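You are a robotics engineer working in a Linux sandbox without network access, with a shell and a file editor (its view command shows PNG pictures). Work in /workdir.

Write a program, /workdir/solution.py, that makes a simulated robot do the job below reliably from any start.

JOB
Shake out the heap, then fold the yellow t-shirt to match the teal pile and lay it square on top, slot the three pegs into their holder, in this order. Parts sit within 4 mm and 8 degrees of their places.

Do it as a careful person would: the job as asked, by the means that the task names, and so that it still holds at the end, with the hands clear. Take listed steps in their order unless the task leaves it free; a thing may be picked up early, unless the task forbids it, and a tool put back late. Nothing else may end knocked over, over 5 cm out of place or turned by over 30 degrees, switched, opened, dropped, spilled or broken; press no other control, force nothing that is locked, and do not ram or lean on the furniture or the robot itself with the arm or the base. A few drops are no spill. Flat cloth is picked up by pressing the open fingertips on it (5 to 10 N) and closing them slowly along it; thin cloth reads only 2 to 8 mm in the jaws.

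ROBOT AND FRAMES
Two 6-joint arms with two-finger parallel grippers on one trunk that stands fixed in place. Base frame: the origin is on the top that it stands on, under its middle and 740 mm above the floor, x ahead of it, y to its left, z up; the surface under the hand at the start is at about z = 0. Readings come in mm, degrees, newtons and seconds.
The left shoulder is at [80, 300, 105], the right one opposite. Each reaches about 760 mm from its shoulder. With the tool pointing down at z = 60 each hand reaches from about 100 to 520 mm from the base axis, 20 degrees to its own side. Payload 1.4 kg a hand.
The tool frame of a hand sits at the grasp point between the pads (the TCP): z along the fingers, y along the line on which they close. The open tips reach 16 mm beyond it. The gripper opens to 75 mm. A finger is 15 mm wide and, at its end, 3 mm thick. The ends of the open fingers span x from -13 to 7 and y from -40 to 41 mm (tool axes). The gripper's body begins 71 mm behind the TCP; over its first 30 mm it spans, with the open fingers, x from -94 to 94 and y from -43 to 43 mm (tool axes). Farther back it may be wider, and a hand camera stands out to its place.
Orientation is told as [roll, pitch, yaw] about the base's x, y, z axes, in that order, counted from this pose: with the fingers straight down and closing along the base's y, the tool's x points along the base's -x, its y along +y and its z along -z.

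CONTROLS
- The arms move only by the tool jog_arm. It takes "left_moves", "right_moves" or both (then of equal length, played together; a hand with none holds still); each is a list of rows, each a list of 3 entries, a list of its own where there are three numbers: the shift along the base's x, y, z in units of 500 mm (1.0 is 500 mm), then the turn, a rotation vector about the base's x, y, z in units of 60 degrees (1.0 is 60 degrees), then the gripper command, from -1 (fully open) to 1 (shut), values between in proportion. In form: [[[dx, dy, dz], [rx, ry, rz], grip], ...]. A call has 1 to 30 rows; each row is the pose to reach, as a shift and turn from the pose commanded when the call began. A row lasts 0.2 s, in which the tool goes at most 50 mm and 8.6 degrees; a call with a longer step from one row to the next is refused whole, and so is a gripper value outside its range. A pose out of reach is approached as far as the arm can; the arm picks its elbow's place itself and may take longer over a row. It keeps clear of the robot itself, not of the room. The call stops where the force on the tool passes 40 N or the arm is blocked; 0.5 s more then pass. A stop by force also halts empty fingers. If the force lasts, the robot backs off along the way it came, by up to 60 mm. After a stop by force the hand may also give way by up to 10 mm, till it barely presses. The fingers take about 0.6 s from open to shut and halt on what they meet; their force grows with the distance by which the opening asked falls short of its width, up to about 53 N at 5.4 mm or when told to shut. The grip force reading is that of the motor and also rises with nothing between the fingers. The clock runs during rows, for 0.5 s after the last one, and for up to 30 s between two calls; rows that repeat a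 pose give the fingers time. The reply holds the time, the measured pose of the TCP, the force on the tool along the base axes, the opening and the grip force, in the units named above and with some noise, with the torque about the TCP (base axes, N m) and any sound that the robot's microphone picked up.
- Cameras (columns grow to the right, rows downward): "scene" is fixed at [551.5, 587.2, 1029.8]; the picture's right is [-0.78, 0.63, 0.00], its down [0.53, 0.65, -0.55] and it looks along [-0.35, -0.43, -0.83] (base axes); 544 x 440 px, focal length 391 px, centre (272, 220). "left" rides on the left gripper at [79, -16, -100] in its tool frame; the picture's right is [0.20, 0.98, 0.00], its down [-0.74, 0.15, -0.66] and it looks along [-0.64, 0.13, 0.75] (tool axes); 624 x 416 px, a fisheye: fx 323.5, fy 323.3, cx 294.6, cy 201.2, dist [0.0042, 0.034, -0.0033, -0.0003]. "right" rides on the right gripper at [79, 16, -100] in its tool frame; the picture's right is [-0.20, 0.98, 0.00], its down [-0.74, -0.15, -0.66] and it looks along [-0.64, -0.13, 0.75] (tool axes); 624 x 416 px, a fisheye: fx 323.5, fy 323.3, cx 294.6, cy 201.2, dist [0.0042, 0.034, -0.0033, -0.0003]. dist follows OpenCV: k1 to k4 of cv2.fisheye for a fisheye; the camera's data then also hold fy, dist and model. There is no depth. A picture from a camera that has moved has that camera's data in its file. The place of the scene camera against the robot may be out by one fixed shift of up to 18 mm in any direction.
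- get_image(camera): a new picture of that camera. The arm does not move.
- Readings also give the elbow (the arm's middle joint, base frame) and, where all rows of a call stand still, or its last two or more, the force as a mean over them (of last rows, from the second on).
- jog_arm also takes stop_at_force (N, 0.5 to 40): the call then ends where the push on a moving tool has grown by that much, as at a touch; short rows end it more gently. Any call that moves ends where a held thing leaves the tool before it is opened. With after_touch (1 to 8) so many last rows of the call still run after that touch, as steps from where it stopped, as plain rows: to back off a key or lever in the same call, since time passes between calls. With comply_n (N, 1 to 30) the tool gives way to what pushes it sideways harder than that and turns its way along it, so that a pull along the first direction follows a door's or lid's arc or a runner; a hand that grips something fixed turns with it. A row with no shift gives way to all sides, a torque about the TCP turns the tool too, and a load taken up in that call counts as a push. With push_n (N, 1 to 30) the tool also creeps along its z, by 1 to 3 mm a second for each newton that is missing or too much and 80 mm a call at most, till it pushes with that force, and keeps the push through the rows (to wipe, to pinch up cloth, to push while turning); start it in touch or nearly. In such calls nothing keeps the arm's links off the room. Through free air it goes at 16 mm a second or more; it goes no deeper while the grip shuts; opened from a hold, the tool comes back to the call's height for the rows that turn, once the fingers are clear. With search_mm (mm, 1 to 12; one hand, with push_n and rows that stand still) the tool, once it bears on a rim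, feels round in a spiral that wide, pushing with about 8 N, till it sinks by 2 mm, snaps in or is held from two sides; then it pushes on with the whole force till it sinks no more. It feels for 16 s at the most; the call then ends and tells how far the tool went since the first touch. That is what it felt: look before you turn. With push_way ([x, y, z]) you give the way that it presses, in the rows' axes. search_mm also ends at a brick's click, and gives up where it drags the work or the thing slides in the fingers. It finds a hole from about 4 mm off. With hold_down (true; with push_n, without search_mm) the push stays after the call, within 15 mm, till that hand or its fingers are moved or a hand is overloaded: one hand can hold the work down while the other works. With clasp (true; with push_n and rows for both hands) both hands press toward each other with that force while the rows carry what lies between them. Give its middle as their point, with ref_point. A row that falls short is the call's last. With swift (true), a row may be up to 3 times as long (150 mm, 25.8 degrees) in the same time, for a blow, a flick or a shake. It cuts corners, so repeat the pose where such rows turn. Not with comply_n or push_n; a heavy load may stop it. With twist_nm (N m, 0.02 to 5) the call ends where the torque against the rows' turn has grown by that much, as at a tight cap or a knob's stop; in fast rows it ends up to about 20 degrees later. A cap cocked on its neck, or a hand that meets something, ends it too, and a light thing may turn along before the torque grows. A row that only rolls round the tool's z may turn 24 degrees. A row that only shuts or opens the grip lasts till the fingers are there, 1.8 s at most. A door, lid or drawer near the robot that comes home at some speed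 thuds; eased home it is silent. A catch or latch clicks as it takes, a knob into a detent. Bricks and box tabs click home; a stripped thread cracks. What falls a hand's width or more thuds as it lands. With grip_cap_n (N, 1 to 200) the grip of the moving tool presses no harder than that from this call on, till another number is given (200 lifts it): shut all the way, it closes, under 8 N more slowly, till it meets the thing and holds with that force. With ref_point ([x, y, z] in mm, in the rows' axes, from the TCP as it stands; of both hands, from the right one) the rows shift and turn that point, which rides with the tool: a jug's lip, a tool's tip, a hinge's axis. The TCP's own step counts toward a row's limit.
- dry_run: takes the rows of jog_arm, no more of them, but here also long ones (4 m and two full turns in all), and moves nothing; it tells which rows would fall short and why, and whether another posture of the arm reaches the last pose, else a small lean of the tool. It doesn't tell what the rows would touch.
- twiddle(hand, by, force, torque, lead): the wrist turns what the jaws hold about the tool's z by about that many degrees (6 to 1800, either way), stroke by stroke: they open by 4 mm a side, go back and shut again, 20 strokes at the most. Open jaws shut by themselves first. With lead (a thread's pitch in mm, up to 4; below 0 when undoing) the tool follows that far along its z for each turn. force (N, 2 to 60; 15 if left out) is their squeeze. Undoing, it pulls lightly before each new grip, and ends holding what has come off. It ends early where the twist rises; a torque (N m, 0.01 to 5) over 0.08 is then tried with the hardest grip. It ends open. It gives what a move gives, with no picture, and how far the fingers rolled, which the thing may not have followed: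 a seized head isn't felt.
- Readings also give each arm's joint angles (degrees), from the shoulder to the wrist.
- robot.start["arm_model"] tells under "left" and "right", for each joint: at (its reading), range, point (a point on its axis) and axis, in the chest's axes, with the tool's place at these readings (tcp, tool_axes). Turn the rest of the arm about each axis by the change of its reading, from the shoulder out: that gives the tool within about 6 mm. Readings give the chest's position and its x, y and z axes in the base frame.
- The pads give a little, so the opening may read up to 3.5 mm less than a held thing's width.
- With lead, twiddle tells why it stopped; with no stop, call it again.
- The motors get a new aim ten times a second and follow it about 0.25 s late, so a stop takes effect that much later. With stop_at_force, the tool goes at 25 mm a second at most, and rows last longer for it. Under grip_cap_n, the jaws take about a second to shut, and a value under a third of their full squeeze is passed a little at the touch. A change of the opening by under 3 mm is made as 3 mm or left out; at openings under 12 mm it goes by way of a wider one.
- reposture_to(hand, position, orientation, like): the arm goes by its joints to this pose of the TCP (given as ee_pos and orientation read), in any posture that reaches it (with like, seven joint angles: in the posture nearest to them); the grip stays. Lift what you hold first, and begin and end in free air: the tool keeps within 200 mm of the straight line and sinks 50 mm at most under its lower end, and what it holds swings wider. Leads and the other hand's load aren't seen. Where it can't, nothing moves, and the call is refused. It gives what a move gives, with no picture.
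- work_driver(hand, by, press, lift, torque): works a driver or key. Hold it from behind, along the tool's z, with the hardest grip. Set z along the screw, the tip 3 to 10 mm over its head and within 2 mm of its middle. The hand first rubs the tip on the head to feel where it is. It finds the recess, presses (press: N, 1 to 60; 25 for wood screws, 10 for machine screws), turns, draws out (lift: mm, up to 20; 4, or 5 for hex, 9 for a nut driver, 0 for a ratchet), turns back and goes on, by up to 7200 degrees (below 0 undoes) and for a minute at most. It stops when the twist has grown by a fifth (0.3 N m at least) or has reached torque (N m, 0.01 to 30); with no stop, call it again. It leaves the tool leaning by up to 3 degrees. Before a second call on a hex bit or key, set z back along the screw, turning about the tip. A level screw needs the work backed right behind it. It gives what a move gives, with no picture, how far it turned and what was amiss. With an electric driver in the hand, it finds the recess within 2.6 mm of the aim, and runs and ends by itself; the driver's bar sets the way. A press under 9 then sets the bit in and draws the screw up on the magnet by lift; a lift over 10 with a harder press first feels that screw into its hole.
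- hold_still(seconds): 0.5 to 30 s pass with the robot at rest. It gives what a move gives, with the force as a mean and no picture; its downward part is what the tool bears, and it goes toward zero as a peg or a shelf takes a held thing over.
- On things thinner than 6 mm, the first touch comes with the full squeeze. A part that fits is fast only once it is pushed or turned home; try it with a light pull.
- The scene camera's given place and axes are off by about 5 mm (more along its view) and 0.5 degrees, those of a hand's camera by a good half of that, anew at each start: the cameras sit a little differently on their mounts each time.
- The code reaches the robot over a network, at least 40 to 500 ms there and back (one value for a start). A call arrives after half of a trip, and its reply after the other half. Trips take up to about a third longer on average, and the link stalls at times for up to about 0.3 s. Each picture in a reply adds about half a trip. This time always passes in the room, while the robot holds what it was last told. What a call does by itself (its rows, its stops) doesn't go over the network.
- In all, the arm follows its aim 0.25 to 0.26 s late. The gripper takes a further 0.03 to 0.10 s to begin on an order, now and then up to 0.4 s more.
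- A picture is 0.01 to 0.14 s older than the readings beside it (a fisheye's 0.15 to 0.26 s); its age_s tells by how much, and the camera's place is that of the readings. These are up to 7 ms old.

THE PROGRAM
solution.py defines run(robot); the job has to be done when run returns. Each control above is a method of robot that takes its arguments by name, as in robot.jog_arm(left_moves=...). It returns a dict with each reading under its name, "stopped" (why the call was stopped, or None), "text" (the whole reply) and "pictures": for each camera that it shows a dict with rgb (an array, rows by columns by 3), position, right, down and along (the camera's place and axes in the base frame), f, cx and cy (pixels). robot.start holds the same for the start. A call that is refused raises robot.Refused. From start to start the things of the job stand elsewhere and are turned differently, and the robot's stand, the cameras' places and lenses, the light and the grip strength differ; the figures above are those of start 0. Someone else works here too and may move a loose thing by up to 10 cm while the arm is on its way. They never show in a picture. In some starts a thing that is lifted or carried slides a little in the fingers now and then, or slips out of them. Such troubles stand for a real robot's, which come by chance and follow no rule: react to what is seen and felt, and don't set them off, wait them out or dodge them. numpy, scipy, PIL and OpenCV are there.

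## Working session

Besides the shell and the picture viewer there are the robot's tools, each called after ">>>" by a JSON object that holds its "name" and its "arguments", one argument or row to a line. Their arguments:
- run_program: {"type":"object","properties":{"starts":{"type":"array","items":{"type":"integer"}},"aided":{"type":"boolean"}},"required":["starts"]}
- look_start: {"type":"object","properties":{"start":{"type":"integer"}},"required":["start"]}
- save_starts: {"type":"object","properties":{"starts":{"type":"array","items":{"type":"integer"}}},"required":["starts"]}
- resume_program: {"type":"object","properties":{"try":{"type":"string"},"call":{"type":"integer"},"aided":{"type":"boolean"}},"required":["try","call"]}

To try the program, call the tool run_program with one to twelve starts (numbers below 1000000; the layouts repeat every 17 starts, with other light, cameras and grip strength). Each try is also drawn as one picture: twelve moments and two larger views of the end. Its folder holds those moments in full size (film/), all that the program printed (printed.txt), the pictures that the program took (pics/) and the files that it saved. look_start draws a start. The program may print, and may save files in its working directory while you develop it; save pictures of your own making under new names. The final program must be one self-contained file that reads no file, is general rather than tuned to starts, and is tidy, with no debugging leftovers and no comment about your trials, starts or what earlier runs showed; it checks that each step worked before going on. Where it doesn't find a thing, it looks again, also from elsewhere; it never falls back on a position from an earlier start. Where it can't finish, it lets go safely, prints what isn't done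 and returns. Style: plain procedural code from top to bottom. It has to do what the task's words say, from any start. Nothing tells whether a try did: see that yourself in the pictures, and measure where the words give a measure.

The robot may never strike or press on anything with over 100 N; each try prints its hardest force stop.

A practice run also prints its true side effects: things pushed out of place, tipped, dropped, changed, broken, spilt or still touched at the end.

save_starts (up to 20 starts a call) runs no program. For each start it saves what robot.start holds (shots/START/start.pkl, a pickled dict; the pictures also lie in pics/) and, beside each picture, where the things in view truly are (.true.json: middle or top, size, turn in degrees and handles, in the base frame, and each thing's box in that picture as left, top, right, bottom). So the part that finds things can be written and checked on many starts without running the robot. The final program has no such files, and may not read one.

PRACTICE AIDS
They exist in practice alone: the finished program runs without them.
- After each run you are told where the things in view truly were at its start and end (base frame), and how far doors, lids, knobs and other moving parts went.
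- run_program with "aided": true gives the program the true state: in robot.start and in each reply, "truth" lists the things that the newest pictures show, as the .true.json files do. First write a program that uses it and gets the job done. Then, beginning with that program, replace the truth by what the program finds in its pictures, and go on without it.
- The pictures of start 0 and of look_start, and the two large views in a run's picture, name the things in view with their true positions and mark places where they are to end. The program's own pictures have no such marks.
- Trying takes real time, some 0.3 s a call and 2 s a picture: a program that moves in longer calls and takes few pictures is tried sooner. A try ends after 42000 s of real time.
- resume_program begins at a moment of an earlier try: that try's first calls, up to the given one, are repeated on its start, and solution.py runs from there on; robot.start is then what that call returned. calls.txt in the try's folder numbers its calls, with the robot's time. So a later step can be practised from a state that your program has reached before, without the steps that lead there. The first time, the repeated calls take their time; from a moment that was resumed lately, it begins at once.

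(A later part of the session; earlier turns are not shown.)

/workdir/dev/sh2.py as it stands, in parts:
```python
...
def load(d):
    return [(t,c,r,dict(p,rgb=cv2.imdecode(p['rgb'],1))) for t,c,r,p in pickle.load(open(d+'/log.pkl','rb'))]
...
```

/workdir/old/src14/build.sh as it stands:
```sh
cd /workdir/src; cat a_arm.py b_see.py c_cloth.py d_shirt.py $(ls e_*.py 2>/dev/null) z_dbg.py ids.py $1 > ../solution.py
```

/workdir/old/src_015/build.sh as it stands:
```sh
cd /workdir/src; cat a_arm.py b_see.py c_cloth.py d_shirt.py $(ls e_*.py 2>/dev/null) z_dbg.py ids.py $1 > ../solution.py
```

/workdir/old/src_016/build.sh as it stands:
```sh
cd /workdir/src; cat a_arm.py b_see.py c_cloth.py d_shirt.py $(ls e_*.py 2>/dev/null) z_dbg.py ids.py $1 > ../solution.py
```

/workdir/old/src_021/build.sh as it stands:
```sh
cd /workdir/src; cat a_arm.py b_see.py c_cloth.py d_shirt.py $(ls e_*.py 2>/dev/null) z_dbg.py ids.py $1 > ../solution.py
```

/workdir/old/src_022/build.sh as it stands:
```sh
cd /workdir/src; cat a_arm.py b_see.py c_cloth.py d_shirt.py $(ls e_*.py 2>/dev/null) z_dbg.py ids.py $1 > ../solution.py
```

View /tmp/seq.png

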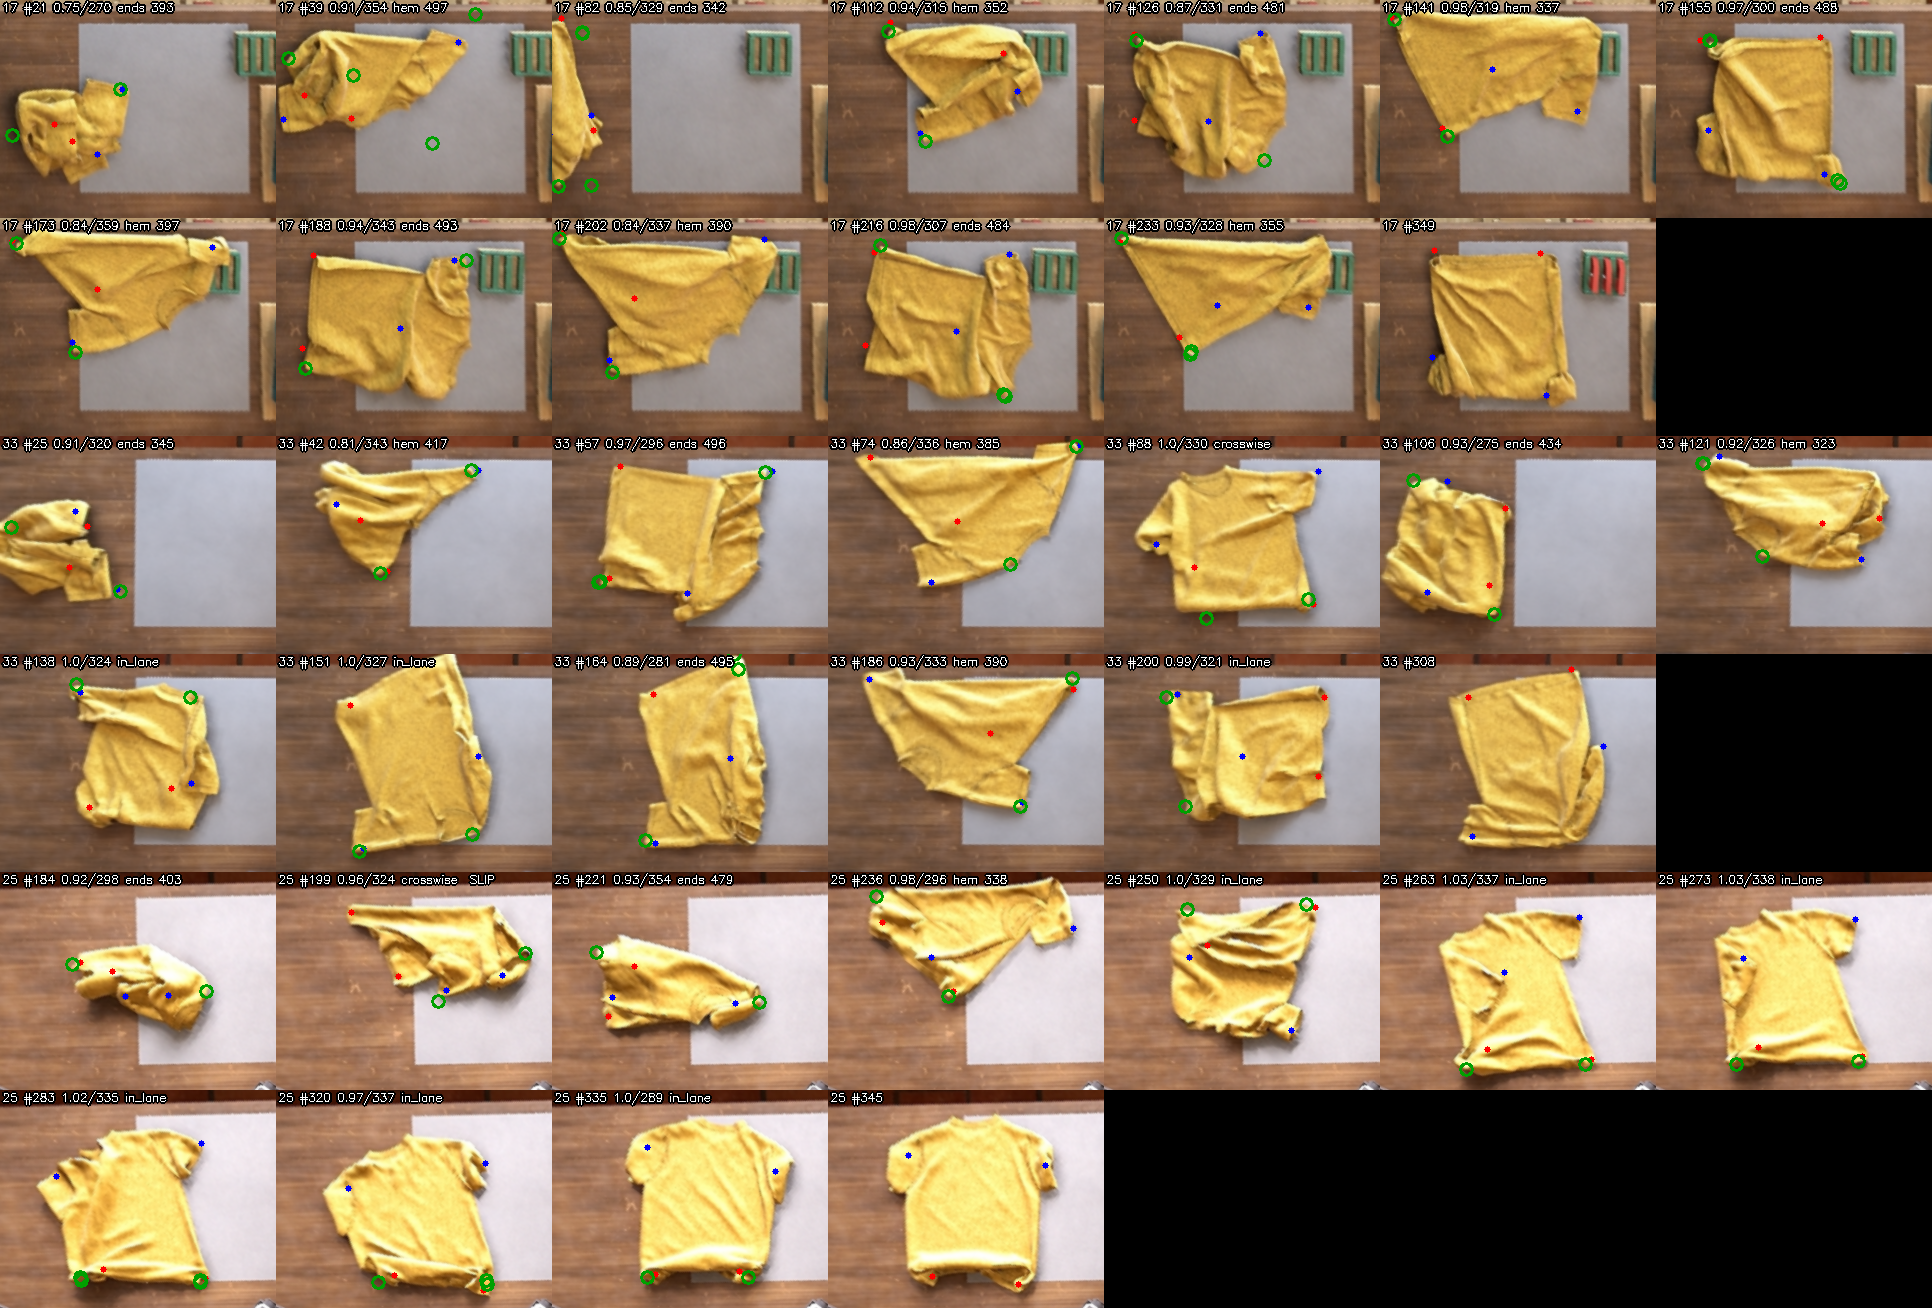

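View /tmp/seq2.png

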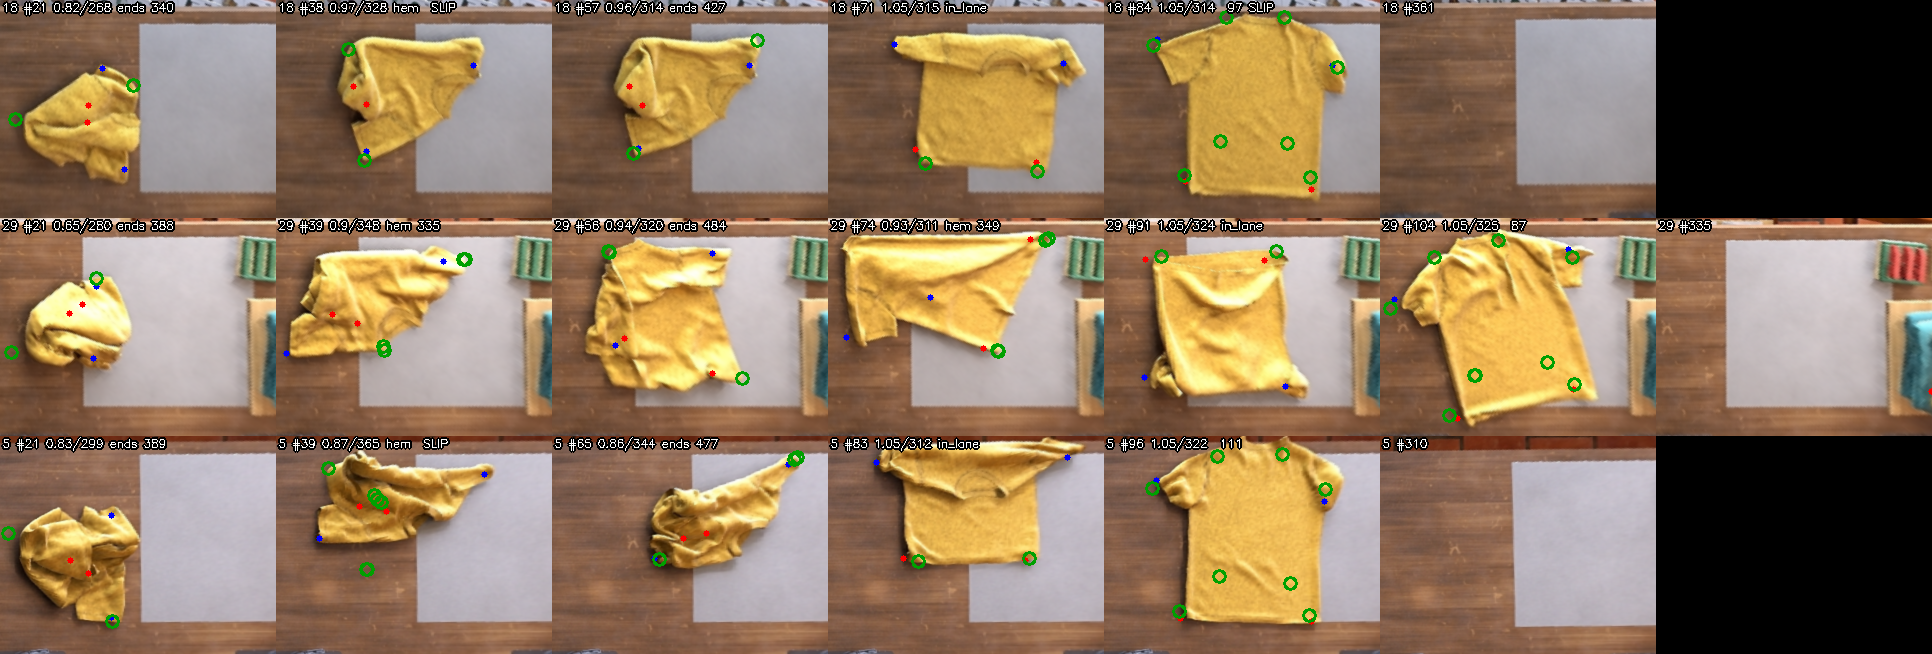

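```bash
cd /workdir; awk '/WAY hem/{f=1} f{print} /SETBACK/{if(f)exit}' runs/034_start18/log.txt | grep -v "  fly" | cut -c1-200 | head -48; echo ======; awk '/WAY hem/{f=1} f{print} /SETBACK/{if(f)exit}' runs/034_start5/log.txt | cut -c1-260
```

```text
  WAY hem
#39 fold_and_stack.shake_out.take_heap t 68.5 wall 1376  
    left [479.2 170.5  52.6] err [-8. -5. -6.] [-6.0, -8.5, -29.3] F [-2.0, 0.2, 0.8] w 41.8
    right [214.9 111.6  60.6] err [-5. -4. -4.] [-7.9, -48.4, 69.7] F [-0.2, 1.0, 0.8] w 40.9
  refine left [492. 177.] guess [0. 0.] shift [12.  5.] agreed 0.94
    snap 0
  refine right [225. 137.] guess [0. 0.] shift [ 10. -22.] agreed 0.97
    snap -2
#42 fold_and_stack.shake_out.take_heap t 70.4 wall 1421  
    left [504.1 179.4   7.8] err [3. 3. 2.] [-6.0, -10.4, -28.8] F [-3.3, -0.4, 1.5] w 41.8
    right [241.4 111.5  13.3] err [ 2. -0.  3.] [-8.0, -39.2, 65.5] F [-0.5, -0.1, 0.9] w 40.9
#43 fold_and_stack.shake_out.take_heap t 73.6 wall 1517  
    left [496.6 165.1   1. ] err [ 3.  3. -5.] [-5.3, -11.0, -29.5] F [-4.6, 2.3, 5.5] w 2.3
    right [255.5 103.5  -2.2] err [ -4.   2. -13.] [-6.6, -39.7, 64.6] F [-2.4, -0.4, 7.9] w 0.0
MISS ['right']
#44 fold_and_stack.shake_out.take_heap t 76.6 wall 1601  
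    right [235.3 114.5  54.2] err [ 2. -2. -4.] [-7.7, -40.5, 65.6] F [0.1, -0.6, -2.3] w 16.0
#45 fold_and_stack.shake_out.take_heap t 77.8 wall 1634  
    right [232.9  96.8  64.7] err [ 1. -0.  1.] [-7.8, -38.3, 64.8] F [0.6, 0.2, -0.9] w 48.1
  refine right [224. 138.] guess [ 10. -22.] shift [ 25. -18.] agreed 0.95
    snap 0
#47 fold_and_stack.shake_out.take_heap t 79.4 wall 1681  
    right [255.6 115.   10.9] err [-2. -0.  0.] [-7.7, -41.1, 63.2] F [-0.9, -0.2, 1.3] w 48.1
#48 fold_and_stack.shake_out.take_heap t 82.7 wall 1784  
    right [278.5 111.1  -1.7] err [  2.   8. -10.] [-7.4, -43.2, 63.5] F [-1.6, -1.0, 6.0] w 0.0
MISS ['right']
#49 fold_and_stack.shake_out.take_heap t 84.9 wall 1850  
    right [256.7 115.1  49.4] err [  1.  -9. -10.] [-8.3, -41.5, 64.7] F [0.1, 0.3, -3.2] w 16.0
#50 fold_and_stack.shake_out.take_heap t 86.1 wall 1883  
    right [250.5 101.5  65.6] err [1. 3. 1.] [-8.0, -41.5, 64.8] F [0.8, 2.2, -1.2] w 55.0
  refine right [224. 138.] guess [ 25. -18.] shift [ 20. -15.] agreed 0.94
    snap 1
#52 fold_and_stack.shake_out.take_heap t 87.7 wall 1926  
    right [254.4 112.7  13.8] err [-2. -2.  3.] [-7.6, -40.9, 65.0] F [-0.8, -0.1, 2.4] w 55.0
#53 fold_and_stack.shake_out.take_heap t 91.6 wall 2021  
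    right [278.9 104.5  -1.6] err [  1.   5. -12.] [-7.5, -42.3, 65.2] F [-1.0, 0.1, 5.4] w 0.0
MISS ['right']
#54 fold_and_stack.shake_out.take_heap t 93.7 wall 2072  
    right [255.7 113.5  51.7] err [-1. -4. -7.] [-8.4, -41.6, 66.3] F [-0.9, -2.4, -0.8] w 16.0
SETBACK Setback('the fingers do not get hold of the cloth')
======
  WAY hem
  fly [-40, -28, -28, -20, -20]
#40 fold_and_stack.shake_out.take_heap t 72.0 wall 1490  
    left [526.7 224.8  63.7] err [ 4. -2.  4.] [-5.5, -17.7, -42.8] F [-4.6, 0.2, -0.8] w 41.4
  refine left [531. 224.] guess [0. 0.] shift [-10.   2.] agreed 0.92
    snap -1
#42 fold_and_stack.shake_out.take_heap t 73.5 wall 1512  
    left [515.4 223.5   6.1] err [-2.  1. -0.] [-5.9, -15.2, -43.9] F [2.5, -0.2, 0.5] w 41.4
#43 fold_and_stack.shake_out.take_heap t 76.2 wall 1596  
    left [507.8 214.3   2.3] err [ 7.  5. -2.] [-3.7, -16.0, -44.9] F [-1.1, 3.3, 6.4] w 3.2
#44 fold_and_stack.shake_out.take_heap t 78.0 wall 1655  
    left [396.7  91.9   8.8] err [-4. -4. -3.] [-5.6, -15.7, -44.6] F [2.7, -0.7, 2.7] w 3.2
#45 fold_and_stack.shake_out.take_heap t 80.1 wall 1725  
    left [415.3 111.9  65.1] err [-2. -0. -5.] [-5.6, -16.0, -43.7] F [-1.3, 0.2, -2.1] w 19.1
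  fly [-40, -28, -28, -20, -20]
#46 fold_and_stack.shake_out.take_heap t 83.2 wall 1741  
    left [ -7.2 676.3 152.2] err [-1.  2.  2.] [0.0, -14.3, 99.6] F [0.1, -4.3, -3.1] w 19.1
    right [ 146.  -537.3  152.1] err [ 0. -2.  2.] [0.1, -13.7, -69.8] F [-1.5, 2.7, -1.9] w 26.3
  TRUTH #47 {'centre': [416.0, -9.0, 14.0], 'corners': [[442.0, 108.0, 5.0], [282.0, 147.0, 8.0], [411.0, -162.0, 1.0], [548.0, -208.0, 14.0]], 'top_z': 58.0, 'own_corners': [[377.0, -20.0, 2.0], [364.0, 35.0, 5.0], [298.0, 135.0, 1.0], [541.0, -217.0, 11.0]],
  TRUTH pile [282.0, -486.0, 39.0] 89.0
  fly [-40, -28, -28, -20, -20]
#48 fold_and_stack.shake_out.take_heap t 86.8 wall 1761  
    left [293.2 124.4  52.6] err [ 0. -4. -5.] [-7.4, -0.2, 46.4] F [-0.6, -0.2, 0.7] w 41.0
    right [418.4  80.2  62.5] err [ 6.  1. -4.] [21.5, -31.0, 27.3] F [-3.7, -2.3, 0.0] w 43.2
  refine left [290. 131.] guess [0. 0.] shift [-8. 10.] agreed 0.96
    snap -2
  refine right [450.  97.] guess [0. 0.] shift [18. 18.] agreed 0.78
    snap -12
  fly [-40, -28, -28, -20, -20]
#51 fold_and_stack.shake_out.take_heap t 89.2 wall 1810  
    left [286.4 137.4  61. ] err [ 2. -3.  4.] [-7.6, -0.4, 46.8] F [0.4, 0.2, 0.7] w 41.0
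    right [463.6  74.3  67.4] err [-3. -1.  3.] [11.8, -40.9, 46.7] F [-4.7, -2.9, -1.5] w 43.2
  refine left [289. 132.] guess [-8. 10.] shift [-8. 10.] agreed 0.97
    snap 1
  refine right [458. 106.] guess [18. 18.] shift [ 8. 52.] agreed 0.78
    snap -12
  fly [-40, -28, -28, -20, -20]
#54 fold_and_stack.shake_out.take_heap t 91.7 wall 1821  
    left [278.2 142.8  54.6] err [-6.  4. -3.] [-7.8, -2.1, 46.9] F [-0.5, 1.1, 0.4] w 41.0
    right [475.  123.2  68.1] err [1. 1. 3.] [12.5, -48.4, 68.7] F [0.5, -1.3, 1.2] w 43.2
  refine left [290. 132.] guess [-8. 10.] shift [-8. 10.] agreed 0.95
    snap 0
  refine right [467. 114.] guess [ 8. 52.] shift [-18.  75.] agreed 0.94
#57 fold_and_stack.shake_out.take_heap t 94.2 wall 1840  
    left [291.7 137.6   8.3] err [5. 0. 4.] [-7.2, -0.9, 46.9] F [-0.2, -0.3, 1.3] w 41.0
    right [446.3 156.6  21.8] err [-1. -1.  0.] [43.0, -33.1, 28.4] F [1.4, 0.0, 2.0] w 43.2
#58 fold_and_stack.shake_out.take_heap t 96.9 wall 1919  
    left [301.9 122.5   2.8] err [-5. -1. -3.] [-7.1, 0.7, 46.5] F [-1.2, 2.4, 8.8] w 3.6
    right [434.7 168.8   3.6] err [ 5. -0. -4.] [44.1, -34.1, 27.6] F [4.2, -4.9, 7.3] w 0.0
MISS ['right']
#59 fold_and_stack.shake_out.take_heap t 98.9 wall 1970  
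    right [447.4 190.1  55.3] err [ -5.   3. -13.] [50.4, -36.5, 26.4] F [-4.0, -2.8, -0.7] w 15.8
  fly [77, 89, 89, 97, 97]
#60 fold_and_stack.shake_out.take_heap t 100.6 wall 2018  ['right hand out of reach, approached as far as the arm can: row 4 (row 4: the arm would meet the other arm; short by 16.0 mm and 12.0 degrees)', 'the left forearm leant on something, up to 24 N']
    right [478.7 193.1 131.6] err [33. 63. 55.] [-34.9, -60.2, 130.1] F [15.0, 18.0, -9.6] w 56.5
#61 fold_and_stack.shake_out.take_heap t 101.9 wall 2055 stopped in row 3 (right hand): the force on the tool passed its limit at 42 N (the readings are from after the stop) (hand on the other arm); the commanded pose is now the measured one ['the left forearm
    right [482.1 182.5 141.8] err [36. 52. 66.] [-27.6, -64.2, 123.1] F [5.2, 3.9, 1.4] w 57.2
  refine right [467. 114.] guess [-18.  75.] shift [-18.  75.] agreed 0.0
SETBACK Setback('the cloth is not where it was seen')
```

```bash
cd /workdir; for s in 21 30 9 18; do echo == $s; grep -E "refine|FAILED" runs/034_start$s/log.txt | head -4; done; echo; awk '/WAY hem/{f=1} f{print} /WAY ends/{if(f)exit}' runs/034_start17/log.txt | grep -E "refine|snap|MISS|^#|TRUTH #|span" | cut -c1-170 | head -70; python - <<'E'
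import sys; sys.path.insert(0,'dev')
from sh2 import *
for t,c,r,p in load('runs/034_start17')[:60]:
    h=[k['centre'] for k in r['truth'] or [] if 'holder' in k['name']]
    if h: print(r['n'],t[-25:],c,h, end=' | ')
E
```

```text
== 21
  refine left [334. 174.] guess [0. 0.] shift [-18.  42.] agreed 0.33
FAILED Setback('the cloth is not where it was seen')
  refine left [338. 176.] guess [0. 0.] shift [ 32. -18.] agreed 0.35
FAILED Setback('the cloth is not where it was seen')
== 30
  refine left [354. 224.] guess [0. 0.] shift [-32. -28.] agreed 0.51
FAILED Setback('the cloth is not where it was seen')
  refine left [354. 220.] guess [0. 0.] shift [-32. -35.] agreed 0.6
FAILED Setback('the cloth is not where it was seen')
== 9
  refine left [328. 252.] guess [0. 0.] shift [-10. -22.] agreed 0.54
FAILED Setback('the cloth is not where it was seen')
  refine left [328. 248.] guess [0. 0.] shift [-12. -22.] agreed 0.59
FAILED Setback('the cloth is not where it was seen')
== 18
  refine left [322. 166.] guess [0. 0.] shift [ 2. 15.] agreed 0.79
  refine left [324. 312.] guess [0. 0.] shift [ -5. -10.] agreed 0.98
  refine right [405.  30.] guess [0. 0.] shift [  0. -10.] agreed 0.98
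  refine left [492. 177.] guess [0. 0.] shift [12.  5.] agreed 0.94

#40 fold_and_stack.shake_out.take_heap t 73.2 wall 1429  
  refine left [470. 321.] guess [0. 0.] shift [ 5. 10.] agreed 0.96
    snap -2
#42 fold_and_stack.shake_out.take_heap t 75.2 wall 1444  
#43 fold_and_stack.shake_out.take_heap t 78.0 wall 1518  
#44 fold_and_stack.shake_out.take_heap t 80.0 wall 1580  
#45 fold_and_stack.shake_out.take_heap t 82.7 wall 1652  
#46 fold_and_stack.shake_out.take_heap t 85.4 wall 1675  
  TRUTH #47 {'centre': [400.0, 73.0, 11.0], 'corners': [[424.0, 188.0, 16.0], [219.0, 183.0, 9.0], [559.0, -115.0, 7.0], [584.0, -107.0, 10.0]], 'top_z': 48.0, 'own_corne
#48 fold_and_stack.shake_out.take_heap t 88.5 wall 1686  
  refine left [428. 164.] guess [0. 0.] shift [ 0. 20.] agreed 0.94
    snap -4
#50 fold_and_stack.shake_out.take_heap t 90.3 wall 1709  
#51 fold_and_stack.shake_out.take_heap t 93.1 wall 1793  
#52 fold_and_stack.shake_out.take_heap t 94.8 wall 1845  
#53 fold_and_stack.shake_out.take_heap t 97.2 wall 1906  
#54 fold_and_stack.shake_out.take_heap t 99.8 wall 1914  
  TRUTH #55 {'centre': [387.0, 59.0, 10.0], 'corners': [[285.0, 202.0, 2.0], [198.0, 163.0, 11.0], [570.0, -114.0, 7.0], [594.0, -96.0, 7.0]], 'top_z': 47.0, 'own_corners
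#56 fold_and_stack.shake_out.take_heap t 103.4 wall 1926  
  refine left [266. -26.] guess [0. 0.] shift [20. 15.] agreed 0.92
    snap -2
  refine right [ 575. -129.] guess [0. 0.] shift [-2. 10.] agreed 0.94
    snap 0
#59 fold_and_stack.shake_out.take_heap t 105.7 wall 1942  
#60 fold_and_stack.shake_out.take_heap t 108.5 wall 1997  
MISS ['right']
#61 fold_and_stack.shake_out.take_heap t 111.1 wall 2052  
#62 fold_and_stack.shake_out.take_heap t 112.4 wall 2079  
  refine right [ 575. -129.] guess [-2. 10.] shift [ 2. 12.] agreed 0.93
    snap -1
#64 fold_and_stack.shake_out.take_heap t 114.2 wall 2125  
#65 fold_and_stack.shake_out.take_heap t 117.6 wall 2212  
MISS ['right']
#66 fold_and_stack.shake_out.take_heap t 120.2 wall 2275  
#67 fold_and_stack.shake_out.take_heap t 121.5 wall 2305  
  refine right [ 576. -129.] guess [ 2. 12.] shift [ 8. 15.] agreed 0.92
    snap 1
#69 fold_and_stack.shake_out.take_heap t 123.3 wall 2351  
#70 fold_and_stack.shake_out.take_heap t 127.3 wall 2453  
#71 fold_and_stack.shake_out.shake_and_lay t 129.5 wall 2509 stopped in row 3 (right hand): the held thing left the tool; the commanded pose is now the measured one 
#72 fold_and_stack.shake_out.shake_and_lay t 132.3 wall 2570  
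#73 fold_and_stack.shake_out.shake_and_lay t 133.3 wall 2591  
span 348.781147958689 tension 1.8866075400295754 excess 0
#74 fold_and_stack.shake_out.shake_and_lay t 134.4 wall 2611  
span 418.2868631176444 tension 0.14920325447392715 excess 0.24714242052232294
#75 fold_and_stack.shake_out.shake_and_lay t 135.4 wall 2634  
span 469.47934608608637 tension -0.2522120855017475 excess 0.24714242052232294
#76 fold_and_stack.shake_out.shake_and_lay t 136.5 wall 2655  
span 497.48891472217497 tension 1.15300422649595 excess 0.5026850594348389
#77 fold_and_stack.shake_out.shake_and_lay t 138.3 wall 2694  
#78 fold_and_stack.shake_out.shake_and_lay t 140.3 wall 2737  
#79 fold_and_stack.shake_out.shake_and_lay t 143.8 wall 2835  
#80 fold_and_stack.shake_out.shake_and_lay t 146.1 wall 2890  
#81 fold_and_stack.shake_out.see_shirt t 148.6 wall 2897  
  TRUTH #82 {'centre': [347.0, 347.0, 21.0], 'corners': [[220.0, 420.0, 18.0], [247.0, 279.0, 6.0], [566.0, 328.0, 12.0], [564.0, 369.0, 15.0]], 'top_z': 68.0, 'own_corne
2 see_pile scene [[497.0, -245.0, 8.0]] | 5 pile.see_folded.look_down right [[497.0, -245.0, 8.0]] | 8 choose_lane.look_down right [[497.0, -245.0, 8.0]] | 10 undo scene [[497.0, -245.0, 8.0]] | 12 undo.take.pinch left [[497.0, -245.0, 8.0]] | 21 stack.shake_out.see_shirt scene [[497.0, -245.0, 8.0]] | 24 stack.shake_out.take_heap left [[497.0, -245.0, 8.0]] | 26 stack.shake_out.take_heap left [[497.0, -245.0, 8.0]] | 27 stack.shake_out.take_heap right [[497.0, -245.0, 8.0]] | 39 stack.shake_out.see_shirt scene [[497.0, -245.0, 8.0]] | 41 stack.shake_out.take_heap left [[497.0, -245.0, 8.0]] | 47 stack.shake_out.take_heap scene [[497.0, -245.0, 8.0]] | 49 stack.shake_out.take_heap left [[497.0, -245.0, 8.0]] | 55 stack.shake_out.take_heap scene [[497.0, -245.0, 8.0]]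 | 57 stack.shake_out.take_heap left [[497.0, -245.0, 8.0]] | 58 stack.shake_out.take_heap right [[497.0, -245.0, 8.0]] | 63 stack.shake_out.take_heap right [[497.0, -245.0, 8.0]] | 68 stack.shake_out.take_heap right [[497.0, -245.0, 8.0]] | 82 stack.shake_out.see_shirt scene [[498.0, -149.0, 8.0]] | 85 stack.shake_out.take_heap left [[498.0, -149.0, 8.0]] | 88 stack.shake_out.take_heap left [[498.0, -149.0, 8.0]] | 94 stack.shake_out.take_heap scene [[498.0, -149.0, 8.0]] | 96 stack.shake_out.take_heap left [[498.0, -149.0, 8.0]] | 97 stack.shake_out.take_heap right [[498.0, -149.0, 8.0]] | 99 stack.shake_out.take_heap left [[498.0, -149.0, 8.0]] | 100 stack.shake_out.take_heap right [[498.0, -149.0, 8.0]] | 112 stack.shake_out.see_shirt scene [[498.0, -150.0, 8.0]] | 114 stack.shake_out.take_heap left [[498.0, -150.0, 8.0]] | 115 stack.shake_out.take_heap right [[498.0, -150.0, 8.0]] | 126 stack.shake_out.see_shirt scene [[498.0, -150.0, 8.0]] | 128 stack.shake_out.take_heap left [[498.0, -150.0, 8.0]] | 129 stack.shake_out.take_heap right [[498.0, -150.0, 8.0]] | 141 stack.shake_out.see_shirt scene [[498.0, -150.0, 8.0]] | 143 stack.shake_out.take_heap left [[498.0, -150.0, 8.0]] | 144 stack.shake_out.take_heap right [[498.0, -150.0, 8.0]] | 155 stack.shake_out.see_shirt scene [[498.0, -150.0, 8.0]] | 157 stack.shake_out.take_heap left [[498.0, -150.0, 8.0]] | 158 stack.shake_out.take_heap right [[498.0, -150.0, 8.0]] | 160 stack.shake_out.take_heap left [[498.0, -150.0, 8.0]] | 161 stack.shake_out.take_heap right [[498.0, -150.0, 8.0]] | 173 stack.shake_out.see_shirt scene [[498.0, -150.0, 8.0]] | 175 stack.shake_out.take_heap left [[498.0, -150.0, 8.0]] | 176 stack.shake_out.take_heap right [[498.0, -150.0, 8.0]] | 188 stack.shake_out.see_shirt scene [[498.0, -168.0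, 8.0]] | 190 stack.shake_out.take_heap left [[498.0, -168.0, 8.0]] | 191 stack.shake_out.take_heap right [[498.0, -168.0, 8.0]] | 202 stack.shake_out.see_shirt scene [[498.0, -168.0, 8.0]] | 204 stack.shake_out.take_heap left [[498.0, -168.0, 8.0]] | 205 stack.shake_out.take_heap right [[498.0, -168.0, 8.0]] | 216 stack.shake_out.see_shirt scene [[498.0, -171.0, 8.0]] | 218 stack.shake_out.take_heap left [[498.0, -171.0, 8.0]] | 219 stack.shake_out.take_heap right [[498.0, -171.0, 8.0]] | 221 stack.shake_out.take_heap left [[498.0, -171.0, 8.0]] | 222 stack.shake_out.take_heap right [[498.0, -171.0, 8.0]] | 233 stack.shake_out.see_shirt scene [[498.0, -171.0, 8.0]] | 235 stack.shake_out.take_heap left [[498.0, -171.0, 8.0]] | 236 stack.shake_out.take_heap right [[498.0, -171.0, 8.0]] | 238 stack.shake_out.take_heap left [[498.0, -171.0, 8.0]] | 239 stack.shake_out.take_heap right [[498.0, -171.0, 8.0]] | 249 job scene [[498.0, -171.0, 8.0]] | 
```

```bash
cd /workdir; ls src dev runs | head -120; wc -l src/*.py; cat src/build.sh
```

```text
dev:
arms.py
board.py
cal.py
calfit.py
cam.py
col.pkl
dip.py
e1.py
e2.py
e3.py
e4.py
e5.py
e6.py
ed.py
face.py
fake.py
fin.py
fitcol.py
flare.py
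floorfit.py
gaps.py
hang.py
hemside.py
ids.py
kin.py
lib0.py
lib1.py
lib2.py
lib3.py
loc.py
mont.py
own.py
peg2.py
pegall.py
pegerr.py
pegtest.py
pf.py
pg.sh
pile.py
pin.py
pk.py
pl.sh
ps.py
rail.py
rail2.py
recess.py
reg.py
s3.py
scan.py
seg_t.py
seq.py
sh2.py
sheet.py
slot.py
slot2.py
slv.py
st.sh
stk.py
stk2.py
tr.py
v_tmp.py
view.py
wall.py
widths.py
ws.txt

runs:
002_start3
003_start11
003_start3
003_start4
003_start6
003_start9
004_start1
004_start13
004_start15
004_start16
004_start2
004_start3
004_start4
004_start5
004_start6
004_start7
004_start8
004_start9
005_start1
005_start13
005_start15
005_start2
005_start3
005_start4
005_start6
005_start9
006_start1
006_start13
006_start15
006_start16
006_start2
006_start3
006_start4
006_start5
006_start6
006_start7
006_start8
006_start9
007_start1
008_start2
009_start1
009_start2
010_start1
010_start2
012_start1
012_start13
012_start15
012_start16
012_start18
012_start21
012_start25
012_start30
   336 src/a_arm.py
   323 src/b_see.py
   222 src/c_cloth.py
   422 src/d_shirt.py
   381 src/e_pegs.py
    55 src/f_job.py
   112 src/fake.py
    11 src/fk.py
     1 src/ids.py
    50 src/job11.py
    32 src/job13.py
    58 src/job14.py
    48 src/job15.py
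    18 src/job16.py
    32 src/job17.py
    11 src/job18.py
    41 src/job19.py
    40 src/job23.py
    10 src/job24.py
    44 src/job26.py
    37 src/job28.py
    46 src/job31.py
    44 src/job32.py
    23 src/job33.py
    26 src/job34.py
    41 src/z_dbg.py
  2464 total
cd /workdir/src; cat a_arm.py b_see.py c_cloth.py d_shirt.py e_pegs.py f_job.py z_dbg.py ids.py $1 > ../solution.py
```

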